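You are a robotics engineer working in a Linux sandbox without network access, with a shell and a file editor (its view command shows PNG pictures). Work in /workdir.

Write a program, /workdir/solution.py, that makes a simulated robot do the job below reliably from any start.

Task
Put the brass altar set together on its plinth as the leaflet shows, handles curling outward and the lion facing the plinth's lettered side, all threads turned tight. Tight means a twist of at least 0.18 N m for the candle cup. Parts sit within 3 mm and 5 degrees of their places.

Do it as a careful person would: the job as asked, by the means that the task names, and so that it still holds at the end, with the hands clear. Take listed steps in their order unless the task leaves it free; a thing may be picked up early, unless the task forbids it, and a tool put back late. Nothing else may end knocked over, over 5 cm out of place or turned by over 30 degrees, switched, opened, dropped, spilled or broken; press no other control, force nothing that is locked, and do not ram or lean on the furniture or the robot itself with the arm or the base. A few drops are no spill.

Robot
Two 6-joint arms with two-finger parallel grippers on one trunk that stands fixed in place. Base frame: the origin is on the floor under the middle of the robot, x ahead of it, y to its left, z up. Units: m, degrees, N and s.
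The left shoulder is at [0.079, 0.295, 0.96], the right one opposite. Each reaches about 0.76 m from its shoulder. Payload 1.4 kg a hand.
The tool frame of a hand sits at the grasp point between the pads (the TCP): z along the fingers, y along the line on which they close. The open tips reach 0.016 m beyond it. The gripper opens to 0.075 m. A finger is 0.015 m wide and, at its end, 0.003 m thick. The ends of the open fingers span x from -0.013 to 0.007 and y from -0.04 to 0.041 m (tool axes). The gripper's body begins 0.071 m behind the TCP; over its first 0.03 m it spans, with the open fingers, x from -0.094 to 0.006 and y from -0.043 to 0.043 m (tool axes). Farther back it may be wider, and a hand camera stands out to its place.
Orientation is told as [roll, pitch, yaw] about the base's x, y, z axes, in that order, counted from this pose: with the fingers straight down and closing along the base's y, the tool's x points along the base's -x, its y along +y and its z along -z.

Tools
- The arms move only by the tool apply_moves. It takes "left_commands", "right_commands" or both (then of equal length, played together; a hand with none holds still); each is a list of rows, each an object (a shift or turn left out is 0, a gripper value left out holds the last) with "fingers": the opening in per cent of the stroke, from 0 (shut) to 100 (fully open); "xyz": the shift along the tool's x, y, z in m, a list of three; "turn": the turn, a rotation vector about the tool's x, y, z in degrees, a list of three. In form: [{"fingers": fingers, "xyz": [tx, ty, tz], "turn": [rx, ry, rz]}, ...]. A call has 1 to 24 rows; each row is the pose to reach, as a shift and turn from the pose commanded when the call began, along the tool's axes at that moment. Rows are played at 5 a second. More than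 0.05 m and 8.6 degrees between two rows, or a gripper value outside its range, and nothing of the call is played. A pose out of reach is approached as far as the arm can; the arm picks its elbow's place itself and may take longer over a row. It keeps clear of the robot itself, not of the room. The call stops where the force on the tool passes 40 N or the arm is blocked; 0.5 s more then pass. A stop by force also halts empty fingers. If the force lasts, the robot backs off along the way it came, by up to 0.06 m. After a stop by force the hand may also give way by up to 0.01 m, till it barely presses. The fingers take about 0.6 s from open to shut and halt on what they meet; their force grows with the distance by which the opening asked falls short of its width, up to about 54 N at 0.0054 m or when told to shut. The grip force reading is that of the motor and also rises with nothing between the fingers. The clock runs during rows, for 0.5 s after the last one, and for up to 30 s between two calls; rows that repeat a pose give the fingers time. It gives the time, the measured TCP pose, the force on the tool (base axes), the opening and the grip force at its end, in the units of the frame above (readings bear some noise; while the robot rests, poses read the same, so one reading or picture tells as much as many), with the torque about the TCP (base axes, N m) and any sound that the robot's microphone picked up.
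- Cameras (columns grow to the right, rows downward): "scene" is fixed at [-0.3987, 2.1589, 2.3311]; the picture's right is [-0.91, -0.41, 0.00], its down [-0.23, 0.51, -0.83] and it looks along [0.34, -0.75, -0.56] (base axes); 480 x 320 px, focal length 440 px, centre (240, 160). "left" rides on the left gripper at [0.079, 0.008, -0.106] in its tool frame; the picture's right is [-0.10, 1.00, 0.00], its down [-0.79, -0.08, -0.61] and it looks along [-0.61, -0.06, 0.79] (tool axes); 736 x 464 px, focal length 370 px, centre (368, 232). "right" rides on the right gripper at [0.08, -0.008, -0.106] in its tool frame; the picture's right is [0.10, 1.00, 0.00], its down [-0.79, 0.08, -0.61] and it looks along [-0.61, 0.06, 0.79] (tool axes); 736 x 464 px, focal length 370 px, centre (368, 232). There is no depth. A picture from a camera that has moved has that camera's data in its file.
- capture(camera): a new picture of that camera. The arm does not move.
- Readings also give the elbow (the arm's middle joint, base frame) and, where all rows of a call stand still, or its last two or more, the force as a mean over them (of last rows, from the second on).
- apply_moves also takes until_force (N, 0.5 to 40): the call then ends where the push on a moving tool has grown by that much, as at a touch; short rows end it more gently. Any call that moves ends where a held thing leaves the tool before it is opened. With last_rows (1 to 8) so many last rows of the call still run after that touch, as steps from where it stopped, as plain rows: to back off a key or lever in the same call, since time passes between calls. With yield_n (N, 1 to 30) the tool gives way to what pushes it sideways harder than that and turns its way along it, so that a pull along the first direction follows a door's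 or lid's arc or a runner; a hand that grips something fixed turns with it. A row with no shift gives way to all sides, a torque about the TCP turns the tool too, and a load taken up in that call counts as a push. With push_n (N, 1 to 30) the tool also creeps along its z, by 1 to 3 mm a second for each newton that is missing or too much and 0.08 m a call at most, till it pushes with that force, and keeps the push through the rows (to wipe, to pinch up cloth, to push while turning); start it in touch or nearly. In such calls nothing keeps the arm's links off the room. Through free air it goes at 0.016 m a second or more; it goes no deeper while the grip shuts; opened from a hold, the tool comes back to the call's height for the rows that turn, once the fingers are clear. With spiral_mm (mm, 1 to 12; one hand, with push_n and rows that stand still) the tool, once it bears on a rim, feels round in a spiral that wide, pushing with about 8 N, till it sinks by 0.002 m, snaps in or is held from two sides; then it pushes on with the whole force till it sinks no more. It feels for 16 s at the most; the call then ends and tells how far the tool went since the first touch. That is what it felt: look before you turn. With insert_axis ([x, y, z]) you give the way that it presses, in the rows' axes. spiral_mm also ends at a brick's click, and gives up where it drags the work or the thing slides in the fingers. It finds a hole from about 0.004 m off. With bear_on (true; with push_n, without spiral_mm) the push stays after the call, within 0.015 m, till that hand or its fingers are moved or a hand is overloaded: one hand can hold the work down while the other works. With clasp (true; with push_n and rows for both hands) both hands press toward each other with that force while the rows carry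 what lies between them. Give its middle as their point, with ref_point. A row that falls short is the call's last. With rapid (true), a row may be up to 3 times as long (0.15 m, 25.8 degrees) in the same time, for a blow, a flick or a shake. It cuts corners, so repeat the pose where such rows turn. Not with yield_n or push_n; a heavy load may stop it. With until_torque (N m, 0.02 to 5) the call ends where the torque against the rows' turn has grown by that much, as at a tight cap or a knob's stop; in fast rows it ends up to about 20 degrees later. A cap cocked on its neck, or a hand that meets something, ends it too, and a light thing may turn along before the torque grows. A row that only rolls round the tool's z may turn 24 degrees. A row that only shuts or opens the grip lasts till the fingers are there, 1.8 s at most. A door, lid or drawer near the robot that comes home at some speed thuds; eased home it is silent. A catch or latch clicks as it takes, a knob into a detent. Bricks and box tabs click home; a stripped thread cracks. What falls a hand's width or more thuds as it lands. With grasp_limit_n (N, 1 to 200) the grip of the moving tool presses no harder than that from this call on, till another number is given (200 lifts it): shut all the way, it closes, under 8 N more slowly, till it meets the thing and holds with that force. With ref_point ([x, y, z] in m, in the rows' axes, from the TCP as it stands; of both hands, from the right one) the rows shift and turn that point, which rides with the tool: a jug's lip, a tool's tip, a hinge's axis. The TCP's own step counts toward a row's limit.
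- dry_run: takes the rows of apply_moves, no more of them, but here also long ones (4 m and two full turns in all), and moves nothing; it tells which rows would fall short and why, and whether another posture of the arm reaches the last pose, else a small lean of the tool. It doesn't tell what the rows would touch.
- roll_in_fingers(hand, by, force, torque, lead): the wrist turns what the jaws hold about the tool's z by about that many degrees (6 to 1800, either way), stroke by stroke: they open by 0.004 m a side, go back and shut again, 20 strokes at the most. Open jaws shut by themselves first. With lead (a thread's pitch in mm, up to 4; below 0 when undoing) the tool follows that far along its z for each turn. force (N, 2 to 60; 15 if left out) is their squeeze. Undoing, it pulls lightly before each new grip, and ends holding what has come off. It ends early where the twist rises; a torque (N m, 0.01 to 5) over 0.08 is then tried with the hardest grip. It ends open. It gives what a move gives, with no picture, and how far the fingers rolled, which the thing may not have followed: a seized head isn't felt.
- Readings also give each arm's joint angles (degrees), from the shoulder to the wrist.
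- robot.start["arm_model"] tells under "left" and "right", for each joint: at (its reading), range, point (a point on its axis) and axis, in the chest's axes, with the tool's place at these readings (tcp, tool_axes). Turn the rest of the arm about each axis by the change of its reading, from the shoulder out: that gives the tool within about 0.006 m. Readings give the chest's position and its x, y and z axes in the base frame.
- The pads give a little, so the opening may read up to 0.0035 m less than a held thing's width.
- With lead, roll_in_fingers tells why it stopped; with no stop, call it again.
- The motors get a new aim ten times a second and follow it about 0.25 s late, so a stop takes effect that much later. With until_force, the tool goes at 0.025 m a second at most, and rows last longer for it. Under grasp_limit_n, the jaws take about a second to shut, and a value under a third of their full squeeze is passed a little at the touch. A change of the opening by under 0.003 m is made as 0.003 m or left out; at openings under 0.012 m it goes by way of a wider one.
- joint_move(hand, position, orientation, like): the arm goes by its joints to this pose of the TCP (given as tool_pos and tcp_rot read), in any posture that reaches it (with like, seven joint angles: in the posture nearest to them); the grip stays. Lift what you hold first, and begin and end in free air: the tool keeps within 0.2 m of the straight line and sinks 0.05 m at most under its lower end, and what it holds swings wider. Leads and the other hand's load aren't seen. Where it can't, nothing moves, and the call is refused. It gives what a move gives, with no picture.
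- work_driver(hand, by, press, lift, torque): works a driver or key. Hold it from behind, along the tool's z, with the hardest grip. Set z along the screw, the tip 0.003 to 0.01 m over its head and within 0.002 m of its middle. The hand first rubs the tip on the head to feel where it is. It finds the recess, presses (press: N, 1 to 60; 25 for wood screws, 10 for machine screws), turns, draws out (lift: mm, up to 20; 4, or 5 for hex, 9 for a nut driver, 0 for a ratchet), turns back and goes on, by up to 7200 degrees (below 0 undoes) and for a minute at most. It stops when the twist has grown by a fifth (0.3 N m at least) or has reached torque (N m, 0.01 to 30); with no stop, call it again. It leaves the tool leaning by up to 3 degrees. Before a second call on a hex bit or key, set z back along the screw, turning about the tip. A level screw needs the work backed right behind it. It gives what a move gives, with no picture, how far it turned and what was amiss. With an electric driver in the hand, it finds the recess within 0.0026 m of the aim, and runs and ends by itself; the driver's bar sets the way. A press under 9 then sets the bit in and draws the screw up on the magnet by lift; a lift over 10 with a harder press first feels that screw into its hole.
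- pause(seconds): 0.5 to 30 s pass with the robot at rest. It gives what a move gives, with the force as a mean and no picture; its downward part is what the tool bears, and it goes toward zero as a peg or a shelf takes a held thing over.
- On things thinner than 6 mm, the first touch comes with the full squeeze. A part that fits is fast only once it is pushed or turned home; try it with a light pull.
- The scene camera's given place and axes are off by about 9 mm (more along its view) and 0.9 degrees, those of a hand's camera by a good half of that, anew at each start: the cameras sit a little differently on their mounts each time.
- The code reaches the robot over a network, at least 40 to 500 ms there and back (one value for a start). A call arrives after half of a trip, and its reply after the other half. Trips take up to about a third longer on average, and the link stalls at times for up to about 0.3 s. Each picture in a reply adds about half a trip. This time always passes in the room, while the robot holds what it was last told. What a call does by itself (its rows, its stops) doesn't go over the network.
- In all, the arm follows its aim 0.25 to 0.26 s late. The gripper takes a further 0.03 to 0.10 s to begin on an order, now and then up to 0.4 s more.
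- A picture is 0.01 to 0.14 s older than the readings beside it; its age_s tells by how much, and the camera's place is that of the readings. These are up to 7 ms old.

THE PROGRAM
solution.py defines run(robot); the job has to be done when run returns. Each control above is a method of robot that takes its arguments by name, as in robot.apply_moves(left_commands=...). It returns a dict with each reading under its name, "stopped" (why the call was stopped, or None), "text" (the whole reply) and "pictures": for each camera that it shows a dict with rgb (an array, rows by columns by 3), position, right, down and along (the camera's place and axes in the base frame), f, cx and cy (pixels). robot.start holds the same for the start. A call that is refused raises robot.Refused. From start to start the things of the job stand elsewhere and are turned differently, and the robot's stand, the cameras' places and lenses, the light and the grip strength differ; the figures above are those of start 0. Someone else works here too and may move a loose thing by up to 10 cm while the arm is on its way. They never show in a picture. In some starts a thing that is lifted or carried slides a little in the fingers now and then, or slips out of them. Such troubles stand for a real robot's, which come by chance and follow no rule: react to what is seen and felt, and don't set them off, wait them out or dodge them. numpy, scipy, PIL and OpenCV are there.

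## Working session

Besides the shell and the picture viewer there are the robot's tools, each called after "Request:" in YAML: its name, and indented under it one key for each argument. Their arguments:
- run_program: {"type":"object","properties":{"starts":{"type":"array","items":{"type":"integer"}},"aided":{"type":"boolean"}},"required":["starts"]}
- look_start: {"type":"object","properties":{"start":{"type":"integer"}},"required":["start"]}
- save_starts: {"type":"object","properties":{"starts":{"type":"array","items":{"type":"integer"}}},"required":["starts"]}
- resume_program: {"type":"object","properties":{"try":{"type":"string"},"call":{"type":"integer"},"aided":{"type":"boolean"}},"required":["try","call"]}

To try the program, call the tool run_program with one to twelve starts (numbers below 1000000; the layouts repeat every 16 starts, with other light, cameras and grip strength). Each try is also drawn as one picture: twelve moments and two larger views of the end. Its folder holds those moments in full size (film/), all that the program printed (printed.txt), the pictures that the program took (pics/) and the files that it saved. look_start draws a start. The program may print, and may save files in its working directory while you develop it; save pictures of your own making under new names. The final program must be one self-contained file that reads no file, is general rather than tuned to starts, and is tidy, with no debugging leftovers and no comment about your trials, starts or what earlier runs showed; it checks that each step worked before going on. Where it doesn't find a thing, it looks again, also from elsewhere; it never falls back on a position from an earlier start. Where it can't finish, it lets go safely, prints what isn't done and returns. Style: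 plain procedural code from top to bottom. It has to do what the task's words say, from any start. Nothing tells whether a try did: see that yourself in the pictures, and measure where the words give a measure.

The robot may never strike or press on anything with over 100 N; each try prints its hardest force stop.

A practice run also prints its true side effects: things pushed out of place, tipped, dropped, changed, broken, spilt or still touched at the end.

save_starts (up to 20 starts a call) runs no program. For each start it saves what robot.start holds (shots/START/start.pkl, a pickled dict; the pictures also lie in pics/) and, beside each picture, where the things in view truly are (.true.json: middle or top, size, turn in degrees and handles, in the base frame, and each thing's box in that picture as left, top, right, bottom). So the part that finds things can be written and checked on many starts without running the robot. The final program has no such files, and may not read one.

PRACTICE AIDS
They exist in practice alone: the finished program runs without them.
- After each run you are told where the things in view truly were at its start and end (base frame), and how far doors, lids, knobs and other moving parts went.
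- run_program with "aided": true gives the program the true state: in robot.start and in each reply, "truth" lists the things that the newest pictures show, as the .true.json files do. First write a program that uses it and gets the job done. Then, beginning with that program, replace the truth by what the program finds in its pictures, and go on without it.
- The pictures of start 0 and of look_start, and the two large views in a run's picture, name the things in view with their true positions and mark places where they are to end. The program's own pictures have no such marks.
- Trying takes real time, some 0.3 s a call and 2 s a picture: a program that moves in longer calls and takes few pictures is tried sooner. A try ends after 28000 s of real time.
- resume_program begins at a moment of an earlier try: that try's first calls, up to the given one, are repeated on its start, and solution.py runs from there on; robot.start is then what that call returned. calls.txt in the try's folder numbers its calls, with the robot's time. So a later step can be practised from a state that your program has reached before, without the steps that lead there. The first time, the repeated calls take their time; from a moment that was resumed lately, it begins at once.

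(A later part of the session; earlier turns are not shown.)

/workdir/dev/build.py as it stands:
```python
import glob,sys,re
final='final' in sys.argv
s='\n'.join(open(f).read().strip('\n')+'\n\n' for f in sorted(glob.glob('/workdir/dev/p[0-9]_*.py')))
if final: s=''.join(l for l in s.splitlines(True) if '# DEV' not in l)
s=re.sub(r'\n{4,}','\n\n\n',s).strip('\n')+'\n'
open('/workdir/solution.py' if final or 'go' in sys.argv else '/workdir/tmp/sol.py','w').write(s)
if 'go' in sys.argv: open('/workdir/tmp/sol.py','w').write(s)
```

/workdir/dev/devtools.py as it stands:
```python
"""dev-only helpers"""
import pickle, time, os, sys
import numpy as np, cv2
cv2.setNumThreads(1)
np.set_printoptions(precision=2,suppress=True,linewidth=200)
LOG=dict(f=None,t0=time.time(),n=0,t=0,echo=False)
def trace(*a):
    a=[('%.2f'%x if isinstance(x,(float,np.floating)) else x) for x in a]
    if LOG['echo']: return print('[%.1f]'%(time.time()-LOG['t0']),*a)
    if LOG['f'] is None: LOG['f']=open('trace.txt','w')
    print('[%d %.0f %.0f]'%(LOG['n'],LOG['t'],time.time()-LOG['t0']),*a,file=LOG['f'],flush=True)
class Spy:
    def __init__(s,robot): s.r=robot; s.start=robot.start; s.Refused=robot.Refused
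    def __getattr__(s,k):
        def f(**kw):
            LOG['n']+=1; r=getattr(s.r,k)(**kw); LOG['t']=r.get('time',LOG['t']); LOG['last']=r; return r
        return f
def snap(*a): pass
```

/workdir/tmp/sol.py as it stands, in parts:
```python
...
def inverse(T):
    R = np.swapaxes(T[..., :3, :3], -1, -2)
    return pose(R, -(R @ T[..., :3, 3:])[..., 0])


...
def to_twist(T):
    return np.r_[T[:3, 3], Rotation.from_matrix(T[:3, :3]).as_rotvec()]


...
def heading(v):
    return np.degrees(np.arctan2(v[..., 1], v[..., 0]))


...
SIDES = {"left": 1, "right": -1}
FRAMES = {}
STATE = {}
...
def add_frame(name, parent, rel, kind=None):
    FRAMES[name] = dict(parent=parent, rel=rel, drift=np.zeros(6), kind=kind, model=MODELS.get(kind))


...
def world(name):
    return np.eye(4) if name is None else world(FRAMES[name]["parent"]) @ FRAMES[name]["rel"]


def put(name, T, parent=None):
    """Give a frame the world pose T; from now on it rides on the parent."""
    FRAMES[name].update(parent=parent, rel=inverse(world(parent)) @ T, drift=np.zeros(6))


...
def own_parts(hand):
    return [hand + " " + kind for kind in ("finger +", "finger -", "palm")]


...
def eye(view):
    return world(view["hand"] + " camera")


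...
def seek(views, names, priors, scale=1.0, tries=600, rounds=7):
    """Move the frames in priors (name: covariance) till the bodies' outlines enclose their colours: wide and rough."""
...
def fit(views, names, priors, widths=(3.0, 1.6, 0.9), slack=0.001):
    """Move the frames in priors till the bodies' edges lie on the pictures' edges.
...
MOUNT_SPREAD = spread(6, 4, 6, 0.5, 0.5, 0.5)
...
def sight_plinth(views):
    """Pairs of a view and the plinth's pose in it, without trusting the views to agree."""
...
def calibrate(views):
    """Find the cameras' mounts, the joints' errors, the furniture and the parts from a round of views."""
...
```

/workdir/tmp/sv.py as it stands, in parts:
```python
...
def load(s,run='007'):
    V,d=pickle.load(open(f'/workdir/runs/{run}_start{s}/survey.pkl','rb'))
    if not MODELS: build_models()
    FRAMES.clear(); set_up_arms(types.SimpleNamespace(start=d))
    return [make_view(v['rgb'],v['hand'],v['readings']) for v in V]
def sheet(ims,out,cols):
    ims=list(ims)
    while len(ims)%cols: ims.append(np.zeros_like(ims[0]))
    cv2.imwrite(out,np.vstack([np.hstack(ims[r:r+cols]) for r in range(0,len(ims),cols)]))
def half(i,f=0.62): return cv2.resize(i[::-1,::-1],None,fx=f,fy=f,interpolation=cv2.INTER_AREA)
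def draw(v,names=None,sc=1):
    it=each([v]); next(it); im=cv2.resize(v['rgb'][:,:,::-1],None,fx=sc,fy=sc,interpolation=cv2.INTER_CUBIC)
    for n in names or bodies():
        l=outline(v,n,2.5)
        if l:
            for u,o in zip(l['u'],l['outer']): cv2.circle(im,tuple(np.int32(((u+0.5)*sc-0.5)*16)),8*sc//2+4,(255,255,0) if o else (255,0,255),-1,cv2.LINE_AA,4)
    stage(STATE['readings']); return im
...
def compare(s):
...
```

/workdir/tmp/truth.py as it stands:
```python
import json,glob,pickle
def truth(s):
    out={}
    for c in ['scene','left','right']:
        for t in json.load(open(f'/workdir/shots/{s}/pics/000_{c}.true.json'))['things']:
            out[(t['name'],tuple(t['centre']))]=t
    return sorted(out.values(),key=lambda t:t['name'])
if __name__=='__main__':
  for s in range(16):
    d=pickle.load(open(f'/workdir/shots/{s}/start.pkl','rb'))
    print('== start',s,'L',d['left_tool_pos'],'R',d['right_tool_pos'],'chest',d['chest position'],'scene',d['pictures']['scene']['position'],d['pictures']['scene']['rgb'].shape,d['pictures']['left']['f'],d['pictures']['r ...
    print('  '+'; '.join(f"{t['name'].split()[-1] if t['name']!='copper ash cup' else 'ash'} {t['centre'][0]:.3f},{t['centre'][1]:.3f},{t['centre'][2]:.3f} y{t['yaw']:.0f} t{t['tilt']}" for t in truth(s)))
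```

Request:
run_program:
  starts: [2,3,4,5,6,9,11,12,13,15]

```text
start 2: the program ran to its end; ended at 37 s after 28 calls; force stops 0; side effects: none; picture: runs/008_start2/film.png
truly, at the start (base frame, m): wooden plinth middle [0.528, 0.021, 0.757], turned -90.0 degrees; brass censer middle [0.597, 0.304, 0.788], turned -102.0 degrees; copper ash cup middle [0.698, 0.071, 0.763], turned 158.0 degrees; lion lid middle [0.486, 0.383, 0.771], turned -107.0 degrees; curled handle middle [0.368, 0.083, 0.747], turned 157.0 degrees; brass candlestick middle [0.662, -0.047, 0.806], turned 53.0 degrees; drip pan middle [0.579, -0.316, 0.748], turned -99.0 degrees; curled handle middle [0.402, -0.097, 0.747], turned -102.0 degrees; brass candlestick middle [0.723, -0.246, 0.806], turned -12.0 degrees; drip pan middle [0.469, -0.306, 0.748], turned -19.0 degrees; candle cup middle [0.465, 0.241, 0.755], turned 86.0 degrees; candle cup middle [0.476, -0.206, 0.755], turned 34.0 degrees
truly, at the end (base frame, m): wooden plinth middle [0.528, 0.021, 0.757], turned -90.0 degrees; brass censer middle [0.597, 0.304, 0.788], turned -102.0 degrees; copper ash cup middle [0.698, 0.071, 0.763], turned 158.0 degrees; lion lid middle [0.486, 0.383, 0.771], turned -107.0 degrees; curled handle middle [0.368, 0.083, 0.747], turned 157.0 degrees; brass candlestick middle [0.662, -0.047, 0.806], turned 53.0 degrees; drip pan middle [0.579, -0.316, 0.748], turned -99.0 degrees; curled handle middle [0.402, -0.097, 0.747], turned -102.0 degrees; brass candlestick middle [0.723, -0.246, 0.806], turned -12.0 degrees; drip pan middle [0.469, -0.306, 0.748], turned -19.0 degrees; candle cup middle [0.465, 0.241, 0.755], turned 86.0 degrees; candle cup middle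 [0.476, -0.206, 0.755], turned 34.0 degrees

start 3: the program ran to its end; ended at 36 s after 28 calls; force stops 0; side effects: none; picture: runs/008_start3/film.png
truly, at the start (base frame, m): wooden plinth middle [0.505, 0.15, 0.757], turned -90.0 degrees; brass censer middle [0.659, 0.326, 0.788], turned -81.0 degrees; copper ash cup middle [0.51, 0.418, 0.763], turned -8.0 degrees; lion lid middle [0.364, 0.343, 0.771], turned -114.0 degrees; curled handle middle [0.402, 0.211, 0.747], turned -169.0 degrees; brass candlestick middle [0.543, -0.332, 0.806], turned -116.0 degrees; drip pan middle [0.358, -0.043, 0.748], turned -135.0 degrees; curled handle middle [0.649, 0.107, 0.747], turned 111.0 degrees; brass candlestick middle [0.637, -0.192, 0.806], turned 137.0 degrees; drip pan middle [0.489, -0.153, 0.748], turned -23.0 degrees; candle cup middle [0.614, 0.209, 0.755], turned 34.0 degrees; candle cup middle [0.39, 0.057, 0.755], turned -165.0 degrees
truly, at the end (base frame, m): wooden plinth middle [0.505, 0.15, 0.757], turned -90.0 degrees; brass censer middle [0.659, 0.326, 0.788], turned -81.0 degrees; copper ash cup middle [0.51, 0.418, 0.763], turned -8.0 degrees; lion lid middle [0.364, 0.343, 0.771], turned -114.0 degrees; curled handle middle [0.402, 0.211, 0.747], turned -169.0 degrees; brass candlestick middle [0.543, -0.332, 0.806], turned -116.0 degrees; drip pan middle [0.358, -0.043, 0.748], turned -135.0 degrees; curled handle middle [0.649, 0.107, 0.747], turned 111.0 degrees; brass candlestick middle [0.637, -0.192, 0.806], turned 137.0 degrees; drip pan middle [0.489, -0.153, 0.748], turned -23.0 degrees; candle cup middle [0.614, 0.209, 0.755], turned 34.0 degrees; candle cup middle [0.39, 0.057, 0.755], turned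 -165.0 degrees

start 4: the program ran to its end; ended at 30 s after 28 calls; force stops 0; side effects: none; picture: runs/008_start4/film.png
truly, at the start (base frame, m): wooden plinth middle [0.513, 0.109, 0.757], turned -89.0 degrees; brass censer middle [0.539, 0.453, 0.788], turned 167.0 degrees; copper ash cup middle [0.332, 0.264, 0.763], turned 176.0 degrees; lion lid middle [0.386, 0.364, 0.771], turned -177.0 degrees; curled handle middle [0.337, 0.005, 0.747], turned -13.0 degrees; brass candlestick middle [0.544, -0.147, 0.806], turned 108.0 degrees; drip pan middle [0.681, -0.011, 0.748], turned -126.0 degrees; curled handle middle [0.452, -0.202, 0.747], turned 142.0 degrees; brass candlestick middle [0.534, -0.312, 0.806], turned 158.0 degrees; drip pan middle [0.698, -0.289, 0.748], turned 59.0 degrees; candle cup middle [0.412, 0.075, 0.755], turned -68.0 degrees; candle cup middle [0.401, -0.113, 0.755], turned 108.0 degrees
truly, at the end (base frame, m): wooden plinth middle [0.513, 0.109, 0.757], turned -89.0 degrees; brass censer middle [0.539, 0.453, 0.788], turned 167.0 degrees; copper ash cup middle [0.332, 0.264, 0.763], turned 176.0 degrees; lion lid middle [0.386, 0.364, 0.771], turned -177.0 degrees; curled handle middle [0.337, 0.005, 0.747], turned -13.0 degrees; brass candlestick middle [0.544, -0.147, 0.806], turned 108.0 degrees; drip pan middle [0.681, -0.011, 0.748], turned -126.0 degrees; curled handle middle [0.452, -0.202, 0.747], turned 142.0 degrees; brass candlestick middle [0.534, -0.312, 0.806], turned 158.0 degrees; drip pan middle [0.698, -0.289, 0.748], turned 59.0 degrees; candle cup middle [0.412, 0.075, 0.755], turned -68.0 degrees; candle cup middle [0.401, -0.113, 0.755], turned 108.0 degrees

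start 5: the program ran to its end; ended at 29 s after 28 calls; force stops 0; side effects: none; picture: runs/008_start5/film.png
truly, at the start (base frame, m): wooden plinth middle [0.533, 0.098, 0.757], turned -89.0 degrees; brass censer middle [0.532, 0.377, 0.788], turned -17.0 degrees; copper ash cup middle [0.43, 0.523, 0.763], turned 133.0 degrees; lion lid middle [0.412, 0.359, 0.771], turned -166.0 degrees; curled handle middle [0.409, -0.027, 0.747], turned 59.0 degrees; brass candlestick middle [0.697, -0.05, 0.806], turned 10.0 degrees; drip pan middle [0.388, -0.275, 0.748], turned -180.0 degrees; curled handle middle [0.412, 0.06, 0.747], turned 98.0 degrees; brass candlestick middle [0.708, 0.078, 0.806], turned -117.0 degrees; drip pan middle [0.534, -0.261, 0.748], turned -10.0 degrees; candle cup middle [0.654, -0.134, 0.755], turned 77.0 degrees; candle cup middle [0.56, -0.372, 0.755], turned 62.0 degrees
truly, at the end (base frame, m): wooden plinth middle [0.533, 0.098, 0.757], turned -89.0 degrees; brass censer middle [0.532, 0.377, 0.788], turned -17.0 degrees; copper ash cup middle [0.43, 0.523, 0.763], turned 133.0 degrees; lion lid middle [0.412, 0.359, 0.771], turned -166.0 degrees; curled handle middle [0.409, -0.027, 0.747], turned 59.0 degrees; brass candlestick middle [0.697, -0.05, 0.806], turned 10.0 degrees; drip pan middle [0.388, -0.275, 0.748], turned -180.0 degrees; curled handle middle [0.412, 0.06, 0.747], turned 98.0 degrees; brass candlestick middle [0.708, 0.078, 0.806], turned -117.0 degrees; drip pan middle [0.534, -0.261, 0.748], turned -10.0 degrees; candle cup middle [0.654, -0.134, 0.755], turned 77.0 degrees; candle cup middle [0.56, -0.372, 0.755], turned 62.0 degrees

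start 6: the program ran to its end; ended at 35 s after 28 calls; force stops 0; side effects: none; picture: runs/008_start6/film.png
truly, at the start (base frame, m): wooden plinth middle [0.555, 0.15, 0.757], turned -90.0 degrees; brass censer middle [0.707, 0.246, 0.788], turned 42.0 degrees; copper ash cup middle [0.426, 0.348, 0.763], turned 47.0 degrees; lion lid middle [0.401, 0.48, 0.771], turned 133.0 degrees; curled handle middle [0.633, 0.454, 0.747], turned -50.0 degrees; brass candlestick middle [0.666, -0.132, 0.806], turned -152.0 degrees; drip pan middle [0.516, -0.314, 0.748], turned 91.0 degrees; curled handle middle [0.41, -0.073, 0.747], turned 175.0 degrees; brass candlestick middle [0.621, -0.238, 0.806], turned 10.0 degrees; drip pan middle [0.5, -0.143, 0.748], turned 118.0 degrees; candle cup middle [0.447, 0.174, 0.755], turned 37.0 degrees; candle cup middle [0.463, 0.269, 0.755], turned 8.0 degrees
truly, at the end (base frame, m): wooden plinth middle [0.555, 0.15, 0.757], turned -90.0 degrees; brass censer middle [0.707, 0.246, 0.788], turned 42.0 degrees; copper ash cup middle [0.426, 0.348, 0.763], turned 47.0 degrees; lion lid middle [0.401, 0.48, 0.771], turned 133.0 degrees; curled handle middle [0.633, 0.454, 0.747], turned -50.0 degrees; brass candlestick middle [0.666, -0.132, 0.806], turned -152.0 degrees; drip pan middle [0.516, -0.314, 0.748], turned 91.0 degrees; curled handle middle [0.41, -0.073, 0.747], turned 175.0 degrees; brass candlestick middle [0.621, -0.238, 0.806], turned 10.0 degrees; drip pan middle [0.5, -0.143, 0.748], turned 118.0 degrees; candle cup middle [0.447, 0.174, 0.755], turned 37.0 degrees; candle cup middle [0.463, 0.269, 0.755], turned 8.0 degrees

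start 9: the program ran to its end; ended at 35 s after 28 calls; force stops 0; side effects: none; picture: runs/008_start9/film.png
truly, at the start (base frame, m): wooden plinth middle [0.48, 0.063, 0.757], turned -88.0 degrees; brass censer middle [0.607, 0.4, 0.788], turned -177.0 degrees; copper ash cup middle [0.619, 0.107, 0.763], turned -102.0 degrees; lion lid middle [0.417, 0.418, 0.771], turned 163.0 degrees; curled handle middle [0.341, 0.325, 0.747], turned 78.0 degrees; brass candlestick middle [0.594, -0.188, 0.806], turned -156.0 degrees; drip pan middle [0.63, -0.039, 0.748], turned 81.0 degrees; curled handle middle [0.603, 0.203, 0.747], turned -118.0 degrees; brass candlestick middle [0.484, -0.255, 0.806], turned -22.0 degrees; drip pan middle [0.547, -0.411, 0.748], turned -69.0 degrees; candle cup middle [0.325, -0.094, 0.755], turned -62.0 degrees; candle cup middle [0.38, 0.195, 0.755], turned -175.0 degrees
truly, at the end (base frame, m): wooden plinth middle [0.48, 0.063, 0.757], turned -88.0 degrees; brass censer middle [0.607, 0.4, 0.788], turned -177.0 degrees; copper ash cup middle [0.619, 0.107, 0.763], turned -102.0 degrees; lion lid middle [0.417, 0.418, 0.771], turned 163.0 degrees; curled handle middle [0.341, 0.325, 0.747], turned 78.0 degrees; brass candlestick middle [0.594, -0.188, 0.806], turned -156.0 degrees; drip pan middle [0.63, -0.039, 0.748], turned 81.0 degrees; curled handle middle [0.603, 0.203, 0.747], turned -118.0 degrees; brass candlestick middle [0.484, -0.255, 0.806], turned -22.0 degrees; drip pan middle [0.547, -0.411, 0.748], turned -69.0 degrees; candle cup middle [0.325, -0.094, 0.755], turned -62.0 degrees; candle cup middle [0.38, 0.195, 0.755], turned -175.0 degrees

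start 11: the program ran to its end; ended at 36 s after 28 calls; force stops 0; side effects: none; picture: runs/008_start11/film.png
truly, at the start (base frame, m): wooden plinth middle [0.478, 0.179, 0.757], turned -85.0 degrees; brass censer middle [0.664, 0.507, 0.788], turned 155.0 degrees; copper ash cup middle [0.339, 0.346, 0.763], turned 91.0 degrees; lion lid middle [0.507, 0.465, 0.771], turned -171.0 degrees; curled handle middle [0.331, 0.033, 0.747], turned -131.0 degrees; brass candlestick middle [0.6, -0.128, 0.806], turned 10.0 degrees; drip pan middle [0.653, 0.156, 0.748], turned 173.0 degrees; curled handle middle [0.362, 0.434, 0.747], turned -153.0 degrees; drip pan middle [0.441, -0.222, 0.748], turned 22.0 degrees; candle cup middle [0.321, 0.286, 0.755], turned 54.0 degrees; candle cup middle [0.495, -0.104, 0.755], turned 4.0 degrees
truly, at the end (base frame, m): wooden plinth middle [0.478, 0.179, 0.757], turned -85.0 degrees; brass censer middle [0.664, 0.507, 0.788], turned 155.0 degrees; copper ash cup middle [0.339, 0.346, 0.763], turned 91.0 degrees; lion lid middle [0.507, 0.465, 0.771], turned -171.0 degrees; curled handle middle [0.331, 0.033, 0.747], turned -131.0 degrees; brass candlestick middle [0.6, -0.128, 0.806], turned 10.0 degrees; drip pan middle [0.653, 0.156, 0.748], turned 173.0 degrees; curled handle middle [0.362, 0.434, 0.747], turned -153.0 degrees; brass candlestick middle [0.638, -0.269, 0.806], turned 48.0 degrees; drip pan middle [0.441, -0.222, 0.748], turned 22.0 degrees; candle cup middle [0.321, 0.286, 0.755], turned 54.0 degrees; candle cup middle [0.495, -0.104, 0.755], turned 4.0 degrees

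start 12: the program ran to its end; ended at 38 s after 28 calls; force stops 0; side effects: none; picture: runs/008_start12/film.png
truly, at the start (base frame, m): wooden plinth middle [0.466, 0.085, 0.757], turned -90.0 degrees; brass censer middle [0.553, 0.438, 0.788], turned 51.0 degrees; copper ash cup middle [0.354, 0.301, 0.763], turned -13.0 degrees; lion lid middle [0.612, 0.31, 0.771], turned 89.0 degrees; curled handle middle [0.27, 0.301, 0.747], turned 2.0 degrees; brass candlestick middle [0.578, -0.273, 0.806], turned -6.0 degrees; drip pan middle [0.33, -0.191, 0.748], turned -48.0 degrees; curled handle middle [0.336, 0.43, 0.747], turned 46.0 degrees; brass candlestick middle [0.318, -0.288, 0.806], turned 174.0 degrees; drip pan middle [0.583, -0.157, 0.748], turned 83.0 degrees; candle cup middle [0.613, 0.153, 0.755], turned -95.0 degrees; candle cup middle [0.331, -0.044, 0.755], turned -79.0 degrees
truly, at the end (base frame, m): wooden plinth middle [0.466, 0.085, 0.757], turned -90.0 degrees; brass censer middle [0.553, 0.438, 0.788], turned 51.0 degrees; copper ash cup middle [0.354, 0.301, 0.763], turned -13.0 degrees; lion lid middle [0.612, 0.31, 0.771], turned 89.0 degrees; curled handle middle [0.27, 0.301, 0.747], turned 2.0 degrees; brass candlestick middle [0.578, -0.273, 0.806], turned -6.0 degrees; drip pan middle [0.33, -0.191, 0.748], turned -48.0 degrees; curled handle middle [0.336, 0.43, 0.747], turned 46.0 degrees; brass candlestick middle [0.318, -0.288, 0.806], turned 174.0 degrees; drip pan middle [0.583, -0.157, 0.748], turned 83.0 degrees; candle cup middle [0.613, 0.153, 0.755], turned -95.0 degrees; candle cup middle [0.331, -0.044, 0.755], turned -79.0 degrees

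start 13: the program ran to its end; ended at 32 s after 28 calls; force stops 0; side effects: none; picture: runs/008_start13/film.png
truly, at the start (base frame, m): wooden plinth middle [0.554, 0.119, 0.757], turned -89.0 degrees; brass censer middle [0.596, 0.453, 0.788], turned 121.0 degrees; copper ash cup middle [0.433, 0.343, 0.763], turned -165.0 degrees; lion lid middle [0.676, 0.198, 0.771], turned 71.0 degrees; curled handle middle [0.362, 0.104, 0.747], turned -172.0 degrees; brass candlestick middle [0.68, -0.048, 0.806], turned 113.0 degrees; drip pan middle [0.414, -0.156, 0.748], turned 58.0 degrees; curled handle middle [0.572, -0.116, 0.747], turned -103.0 degrees; brass candlestick middle [0.568, -0.203, 0.806], turned -76.0 degrees; drip pan middle [0.484, -0.322, 0.748], turned 72.0 degrees; candle cup middle [0.424, 0.036, 0.755], turned -20.0 degrees; candle cup middle [0.398, 0.25, 0.755], turned -124.0 degrees
truly, at the end (base frame, m): wooden plinth middle [0.554, 0.119, 0.757], turned -89.0 degrees; brass censer middle [0.596, 0.453, 0.788], turned 121.0 degrees; copper ash cup middle [0.433, 0.343, 0.763], turned -165.0 degrees; lion lid middle [0.676, 0.198, 0.771], turned 71.0 degrees; curled handle middle [0.362, 0.104, 0.747], turned -172.0 degrees; brass candlestick middle [0.68, -0.048, 0.806], turned 113.0 degrees; drip pan middle [0.414, -0.156, 0.748], turned 58.0 degrees; curled handle middle [0.572, -0.116, 0.747], turned -103.0 degrees; brass candlestick middle [0.568, -0.203, 0.806], turned -76.0 degrees; drip pan middle [0.484, -0.322, 0.748], turned 72.0 degrees; candle cup middle [0.424, 0.036, 0.755], turned -20.0 degrees; candle cup middle [0.398, 0.25, 0.755], turned -124.0 degrees

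start 15: the program ran to its end; ended at 30 s after 28 calls; force stops 0; side effects: none; picture: runs/008_start15/film.png
truly, at the start (base frame, m): wooden plinth middle [0.499, 0.133, 0.757], turned -90.0 degrees; brass censer middle [0.691, 0.412, 0.788], turned -91.0 degrees; copper ash cup middle [0.359, 0.339, 0.763], turned 4.0 degrees; lion lid middle [0.53, 0.493, 0.771], turned 65.0 degrees; curled handle middle [0.468, -0.093, 0.747], turned 64.0 degrees; brass candlestick middle [0.536, -0.212, 0.806], turned 149.0 degrees; drip pan middle [0.396, -0.194, 0.748], turned 18.0 degrees; curled handle middle [0.609, 0.164, 0.747], turned 0.0 degrees; brass candlestick middle [0.495, -0.316, 0.806], turned 14.0 degrees; drip pan middle [0.353, 0.016, 0.748], turned 112.0 degrees; candle cup middle [0.602, 0.035, 0.755], turned 99.0 degrees; candle cup middle [0.381, -0.088, 0.755], turned 77.0 degrees
truly, at the end (base frame, m): wooden plinth middle [0.499, 0.133, 0.757], turned -90.0 degrees; brass censer middle [0.691, 0.412, 0.788], turned -91.0 degrees; copper ash cup middle [0.359, 0.339, 0.763], turned 4.0 degrees; lion lid middle [0.53, 0.493, 0.771], turned 65.0 degrees; curled handle middle [0.468, -0.093, 0.747], turned 64.0 degrees; brass candlestick middle [0.536, -0.212, 0.806], turned 149.0 degrees; drip pan middle [0.396, -0.194, 0.748], turned 18.0 degrees; curled handle middle [0.609, 0.164, 0.747], turned 0.0 degrees; brass candlestick middle [0.495, -0.316, 0.806], turned 14.0 degrees; drip pan middle [0.353, 0.016, 0.748], turned 112.0 degrees; candle cup middle [0.602, 0.035, 0.755], turned 99.0 degrees; candle cup middle [0.381, -0.088, 0.755], turned 77.0 degrees; leaflet middle [0.767, 0.026, 0.873], turned -98.0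 degrees
```

```bash
cd /workdir && mkdir -p data && for d in runs/007_start* runs/008_start*; do cp $d/survey.pkl data/survey${d##*start}.pkl; done; sed -i "s#/workdir/runs/{run}_start{s}/survey.pkl#/workdir/data/survey{s}.pkl#" tmp/sv.py
cat > tmp/t1.py <<'E'
from sv import *
devtools.LOG['echo']=False; devtools.LOG['f']=open('tmp/tr%s.txt'%sys.argv[1],'w')
for s in map(int,sys.argv[1:]):
    V=load(s); t=time.time(); trace('== start',s)
    try: calibrate(V)
    except Setback as e: print(s,e); continue
    compare(s); print('  ',round(time.time()-t),[(n,np.round(world(n)[:2,3],2).tolist(),round(heading(world(n)[:,0]))) for n in ('block','leaflet') if n in FRAMES],flush=True)
    pickle.dump(({n:{k:x for k,x in f.items() if k!='model'} for n,f in FRAMES.items()},[v['slack'] for v in V],STATE['top']),open(f'tmp/st{s}.pkl','wb'))
E
(python3 tmp/t1.py 0 1 2 3 4 5 6 7 > tmp/o1.txt 2>&1 & sleep 2; python3 tmp/t1.py 8 9 10 11 12 13 14 15 > tmp/o2.txt 2>&1; wait); cat tmp/o1.txt tmp/o2.txt | sed 's/-0\b/0/g; s/ | /|/g'
```

```text
0 plinth off [-4.39 17.43 -2.57] cen -1,1,1 1|ash -1,0,0 0|han 0,0,0 2|han -1,1,0 1|lid -1,0,0 0|can 0,-1,0 1|can 1,0,0 1|dri 0,-1,0 1|dri 0,0,0 1|cup -1,-1,0 1|cup 0,1,0 1
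   21 [('block', [0.4, 0.2], -96), ('leaflet', [0.91, 0.28], 0)]
1 plinth off [20.18 -7.68  6.38] cen 1,1,0 1|ash 0,0,0 0|han 0,0,0 1|han -1,0,0 1|lid -1,1,0 1|can 1,-1,-1 1|can 1,-1,0 1|dri -2,0,5 179|dri -1,0,0 1|cup -1,0,0 1|cup 0,0,0 1
   26 [('block', [0.42, 0.24], -96), ('leaflet', [0.87, 0.27], -4)]
2 the plinth is not clearly seen
3 plinth off [4.16 2.59 2.74] cen 0,1,0 1|ash 0,0,0 0|han -1,0,1 1|han 0,0,0 1|lid -1,0,1 2|can 0,-1,0 1|can 0,-1,0 1|dri -1,0,0 1|dri 0,0,0 1|cup 0,0,-1 1|cup -1,0,0 1
   19 [('block', [0.36, 0.2], -88), ('leaflet', [0.87, 0.21], 0)]
4 plinth off [ 2.66 -7.09 -3.02] cen -2,1,1 0|ash -1,-1,0 0|han 1,-1,0 1|han 1,-2,0 1|lid -2,-1,0 0|can 2,0,0 1|can 3,-1,0 0|dri 1,0,0 0|dri 3,0,0 1|cup 0,-1,0 1|cup 1,-2,0 1
   20 [('block', [0.36, 0.14], -92), ('leaflet', [0.88, 0.02], 0)]
5 plinth off [ 1.14  6.15 -2.61] cen -2,0,1 0|ash -3,0,0 0|han 0,-1,0 1|han 2,-1,0 1|lid -3,-1,0 2|can 2,1,0 1|can 1,1,0 0|dri 3,-1,0 1|dri 3,-2,0 1|cup 2,1,0 2|cup 4,0,0 1
   28 [('block', [0.4, 0.15], -88), ('leaflet', [0.9, 0.12], 0)]
6 plinth off [ 0.66 -9.1  -3.96] cen 0,0,0 1|ash 0,1,0 0|han 0,1,0 1|han 0,0,0 1|lid 0,0,0 1|can 0,0,0 0|can 1,0,0 0|dri 0,0,0 1|dri 0,0,0 1|cup 0,-1,0 53|cup 0,0,0 1
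   18 [('block', [0.4, 0.19], -92), ('leaflet', [0.92, 0.08], -4)]
7 plinth off [-15.85  -8.03  -6.21] cen 1,1,1 0|ash 0,1,0 0|han 1,0,0 2|han -1,1,0 1|lid 1,1,0 1|can 0,0,0 0|can -1,-1,0 1|dri -1,1,0 1|dri -2,-1,0 1|cup 0,1,0 1|cup -1,0,0 1
   19 [('block', [0.34, 0.09], -92), ('leaflet', [0.87, 0.02], 0)]
8 plinth off [-8.04  9.1  -1.08] cen -2,1,1 1|ash -1,-1,0 0|han -1,-1,-2 4|han -2,-1,0 1|lid -2,-1,0 1|can 2,0,0 0|can 2,1,0 1|dri 1,-1,-1 1|dri 2,-1,0 1|cup 0,-1,0 1|cup 0,1,0 2
   17 [('block', [0.3, 0.25], -88), ('leaflet', [0.8, 0.26], 0)]
9 plinth off [0.31 -1.78 -3.56] cen 0,1,1 0|ash 0,1,0 0|han 1,0,0 1|han 0,0,0 1|lid -1,0,0 1|can 2,-1,0 0|can 1,-1,-1 0|dri 1,0,0 0|dri 2,-2,0 1|cup 0,0,0 1|cup 0,-1,0 1
   20 [('block', [0.35, 0.1], -88), ('leaflet', [0.86, 0.09], -8)]
10 plinth off [ -5.92 -13.18  0.45] cen 0,0,1 0|ash 0,1,0 0|han -2,1,2 89|han -1,0,1 1|lid -1,1,0 1|can 1,0,0 1|can 0,0,0 1|dri 0,0,0 1|dri 0,0,0 1|cup 0,0,0 1|cup 0,1,0 1
   18 [('block', [0.35, 0.18], -96), ('leaflet', [0.73, 0.24], -4)]
11 plinth off [-6.5   7.65 0.59] cen 2,0,0 1|ash 1,0,0 0|han 0,0,0 1|han 0,1,0 1|lid 1,0,0 1|can 0,-1,0 1|can 39,-143,0 37|dri 1,-1,0 0|dri -1,0,0 1|cup 0,-1,0 1|cup 137,262,-1 86
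   19 [('block', [0.35, 0.2], -88), ('leaflet', [0.83, 0.18], 4)]
12 plinth off [  0.92 -13.29  -1.12] cen -1,1,1 0|ash -1,1,0 0|han -1,1,0 1|han -1,0,0 1|lid 0,0,0 1|can 0,0,0 1|can -1,0,1 1|dri 0,-1,0 1|dri -1,0,5 179|cup -1,0,0 1|cup 0,0,0 1
   20 [('block', [0.3, 0.14], -92), ('leaflet', [0.8, 0.08], 0)]
13 plinth off [ 18.79 -13.84  -5.37] cen 1,1,1 0|ash 1,2,0 0|han 0,1,1 1|han 0,0,0 1|lid 0,1,0 1|can 0,0,0 0|can 1,0,0 1|dri -1,0,0 1|dri -1,0,0 1|cup 0,1,0 1|cup 0,0,0 1
   31 [('block', [0.42, 0.14], -96), ('leaflet', [0.9, 0.01], -8)]
14 plinth off [ 8.71 -1.54 -1.2 ] cen 0,1,0 1|ash 1,0,-1 0|han -5,1,6 89|han -1,0,0 2|lid 0,1,0 1|can 1,0,0 1|can 0,0,0 0|dri 0,-1,0 1|dri 0,0,0 0|cup -1,-1,0 1|cup -1,0,0 1
   19 [('block', [0.36, 0.24], -88), ('leaflet', [0.86, 0.21], 4)]
15 plinth off [-4.34  4.07 -3.43] cen 3,-1,0 1|ash 1,2,0 0|han 1,0,0 2|han -2,0,0 2|lid 3,1,0 2|can -3,-1,-1 1|can -3,-1,-1 1|dri -1,1,0 1|dri -3,0,0 1|cup -1,-1,0 1|cup -3,1,0 1
   20 [('block', [0.35, 0.15], -88), ('leaflet', [0.77, 0.04], -8)]
```

```bash
cd /workdir && grep -h -E "^\[.*plinth" tmp/tr0.txt tmp/tr8.txt | cut -c1-120; cat > tmp/t2.py <<'E'
from sv import *
s=int(sys.argv[1])
V=load(s)
try: calibrate(V)
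except Setback: pass
sheet([half(draw(v,['plinth','rings']),0.55) for v in V],'tmp/m2.png',3)
E
python3 tmp/t2.py 2 | head -3
```

```text
[0 0 6] plinth 8 [0.24 0.05] [   0.45 1947.      0.58    0.42  791.      0.48]
[0 0 27] plinth 9 [0.4  0.03] [   0.55 1987.      0.62    0.37  867.      0.41]
[0 0 53] plinth 8 [0.27 0.03] [   0.36 2010.      0.39    0.29  715.      0.33]
[0 0 56] plinth 10 [0.67 0.01] [   0.7  1968.      0.82    0.85  915.      0.75]
[0 0 75] plinth 10 [0.39 0.02] [   0.57 2343.      0.72    0.83  982.      0.74]
[0 0 95] plinth 10 [0.35 0.03] [   0.59 2202.      0.69    0.62  943.      0.57]
[0 0 123] plinth 9 [0.32 0.03] [   0.58 2063.      0.69    0.71  833.      0.65]
[0 0 141] plinth 9 [0.29 0.06] [   0.56 1790.      0.65    0.56  757.      0.57]
[0 0 5] plinth 9 [0.6  0.01] [   0.7  1926.      0.77    0.73  948.      0.64]
[0 0 23] plinth 9 [0.54 0.03] [   0.58 2066.      0.8     0.9  1005.      0.78]
[0 0 43] plinth 9 [0.61 0.02] [   0.64 1959.      0.79    0.75  955.      0.68]
[0 0 61] plinth 10 [0.65 0.  ] [   0.7  1904.      0.82    0.92  928.      0.81]
[0 0 81] plinth 9 [0.74 0.01] [   0.68 2013.      0.8     0.79  936.      0.7 ]
[0 0 100] plinth 5 [0.42 0.02] [   0.65 2076.      0.66    0.55  837.      0.55]
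[0 0 131] plinth 10 [0.77 0.02] [   0.67 1947.      0.79    0.88  981.      0.79]
[0 0 150] plinth 10 [0.6  0.03] [   0.55 2300.      0.72    0.77 1034.      0.69]
[5.0] plinth 8 [0.27 0.03] [   0.36 2010.      0.39    0.29  715.      0.33]
```

View /workdir/tmp/m2.png

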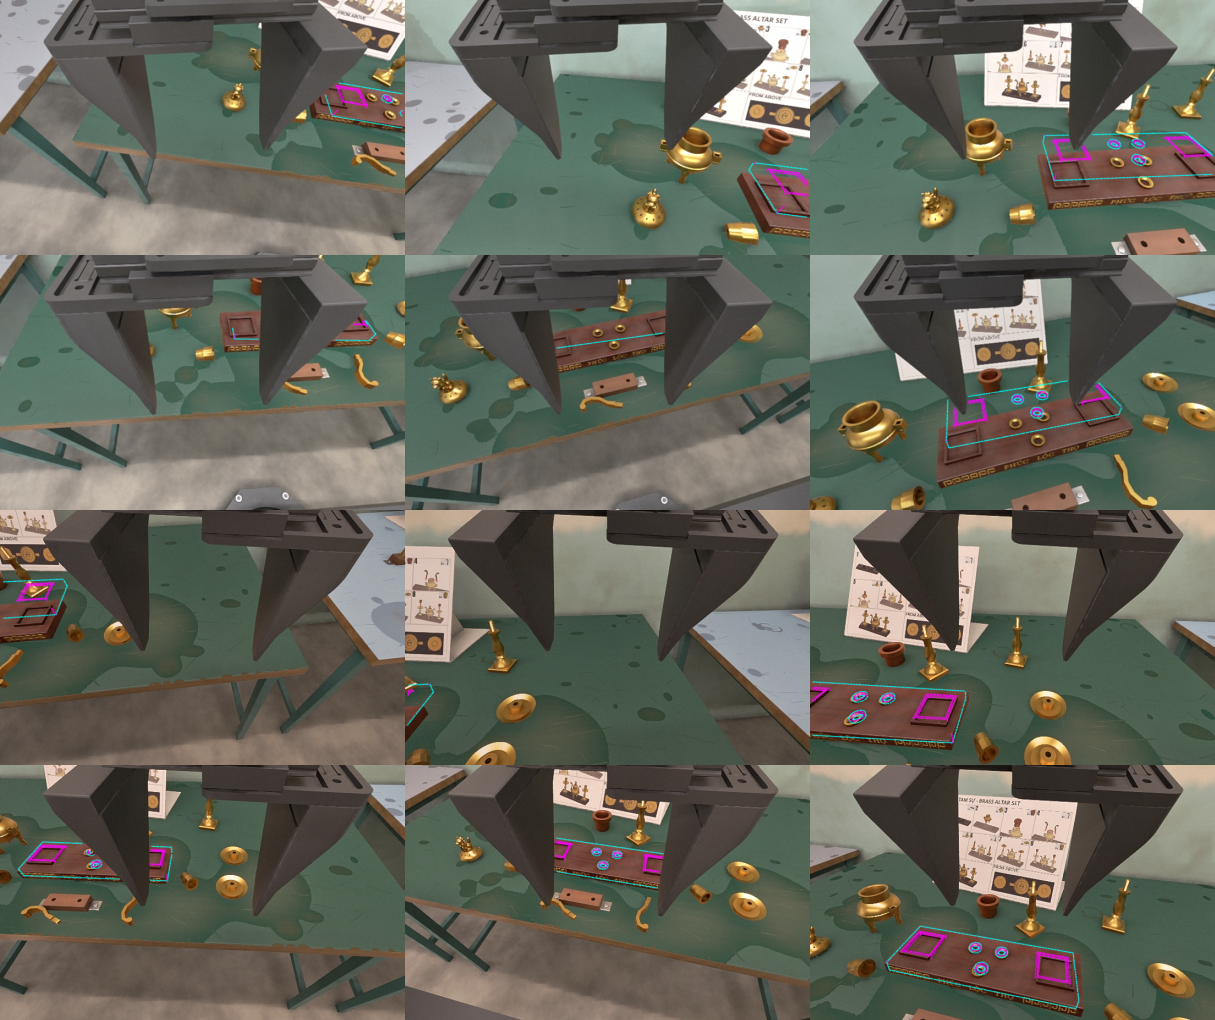

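```bash
cd /workdir && cat > tmp/t2.py <<'E'
from sv import *
s=int(sys.argv[1])
V=load(s); ims=[]
for hand in SIDES:
    own, mount = [view for view in V if view["hand"] == hand], {hand + " camera": MOUNT_SPREAD}
    seek(own[:3], own_parts(hand)[:2], mount); fit(own, own_parts(hand)[:2], mount)
add_frame("plinth", "table", np.eye(4), "plinth"); add_frame("rings", "plinth", np.eye(4), "rings")
for h in SIDES:
    S,r=sight_plinth([v for v in V if v['hand']==h]); print(h,r[:3,3],heading(r[:,0]))
    for v,T in S:
        put('plinth',T,'table'); print('  ',to_twist(inverse(r)@T)*np.r_[1e3,1e3,1e3,57,57,57]); ims.append(half(draw(v,['plinth','rings']),0.55))
sheet(ims,'tmp/m2.png',3)
E
python3 tmp/t2.py 2
```

```text
left [ 0.58 -0.06  0.74] -88.0
   [-15.27 -11.58 -42.59  -0.78   3.96  -5.99]
   [-26.28  30.96  -2.03  11.59  -1.98  -5.07]
   [-13.8   11.23  11.96   6.48  -5.59  -4.49]
right [0.52 0.02 0.74] -88.0
   [-40.57  10.15 -31.97  -7.54  -2.14  -2.41]
   [-16.65  22.83 -35.86  -0.69   1.52   2.11]
   [-23.05  14.83 -21.82  -6.17   2.27   3.69]
   [-13.54  20.93  -7.74  -6.83   0.65   1.83]
   [-1.14 14.57 -4.89 -8.89 -2.27 -1.89]
```

View /workdir/tmp/m2.png

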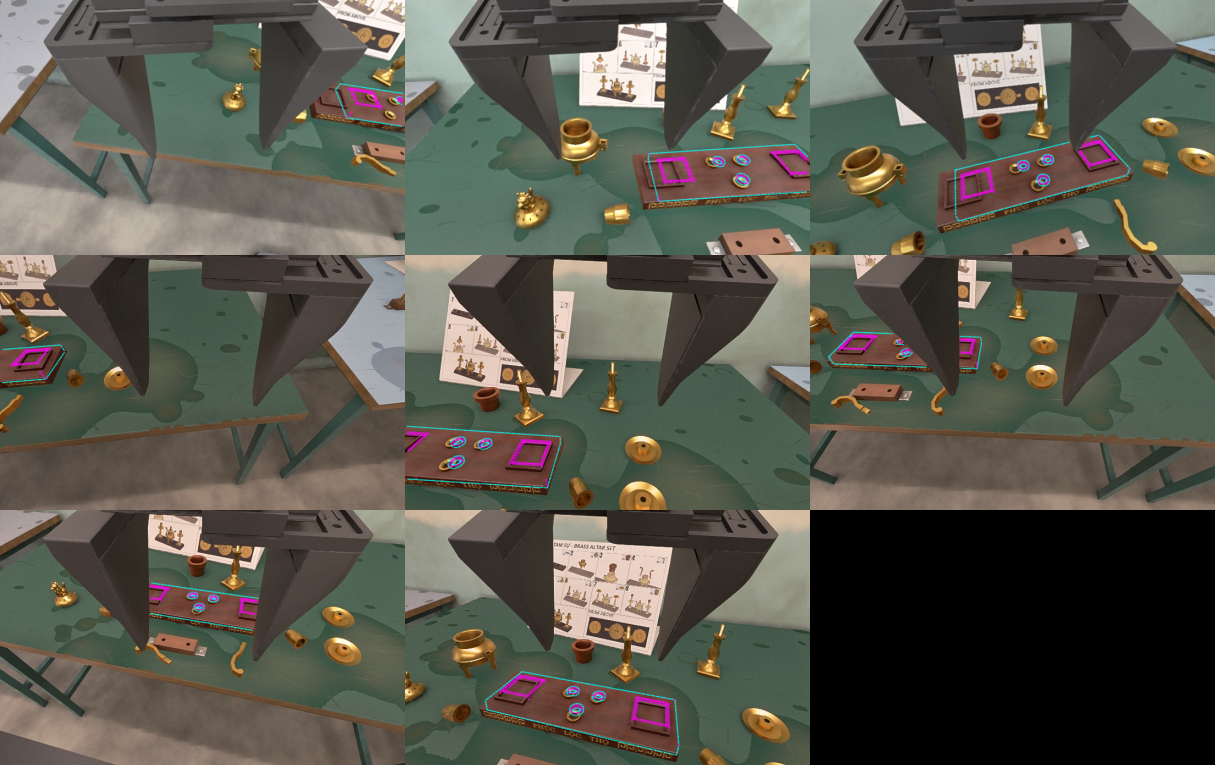

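```bash
cd /workdir; ls; ls dev tmp | head -100; wc -l dev/*.py; cat dev/build.py
```

```text
data
dev
old
pics
runs
shots
solution.py
start0
tmp
dev:
__pycache__
build.py
devtools.py
p0_dev.py
p1_geometry.py
p2_shapes.py
p3_frames.py
p4_vision.py
p5_motion.py
p6_scene.py
p7_plan.py
p9_run.py

tmp:
P_ash.pkl
P_censer.pkl
P_cup.pkl
P_handle.pkl
P_lid.pkl
P_pan.pkl
P_stick.pkl
__pycache__
a.py
c4.py
cal4.pkl
cal4b.pkl
col.py
crops.py
f1.py
f2.py
fs.py
h.py
kinfit.py
lefts.png
m.png
m1.png
m2.png
m3.png
m_ash.png
m_censer.png
m_cup.png
m_handle.png
m_lid.png
m_pan.png
m_stick.png
mont.py
o1.txt
o2.txt
scenes.png
sol.py
st0.pkl
st1.pkl
st10.pkl
st11.pkl
st12.pkl
st13.pkl
st14.pkl
st15.pkl
st3.pkl
st4.pkl
st5.pkl
st6.pkl
st7.pkl
st8.pkl
st9.pkl
store.py
sv.py
t1.py
t2.py
t3.py
t4.py
tr0.txt
tr8.txt
truth.py
z.py
    7 dev/build.py
   18 dev/devtools.py
    3 dev/p0_dev.py
  232 dev/p1_geometry.py
  148 dev/p2_shapes.py
  157 dev/p3_frames.py
  224 dev/p4_vision.py
  180 dev/p5_motion.py
  271 dev/p6_scene.py
  210 dev/p7_plan.py
    8 dev/p9_run.py
 1458 total
import glob,sys,re
final='final' in sys.argv
s='\n'.join(open(f).read().strip('\n')+'\n\n' for f in sorted(glob.glob('/workdir/dev/p[0-9]_*.py')))
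if final: s=''.join(l for l in s.splitlines(True) if '# DEV' not in l)
s=re.sub(r'\n{4,}','\n\n\n',s).strip('\n')+'\n'
open('/workdir/solution.py' if final or 'go' in sys.argv else '/workdir/tmp/sol.py','w').write(s)
if 'go' in sys.argv: open('/workdir/tmp/sol.py','w').write(s)
```

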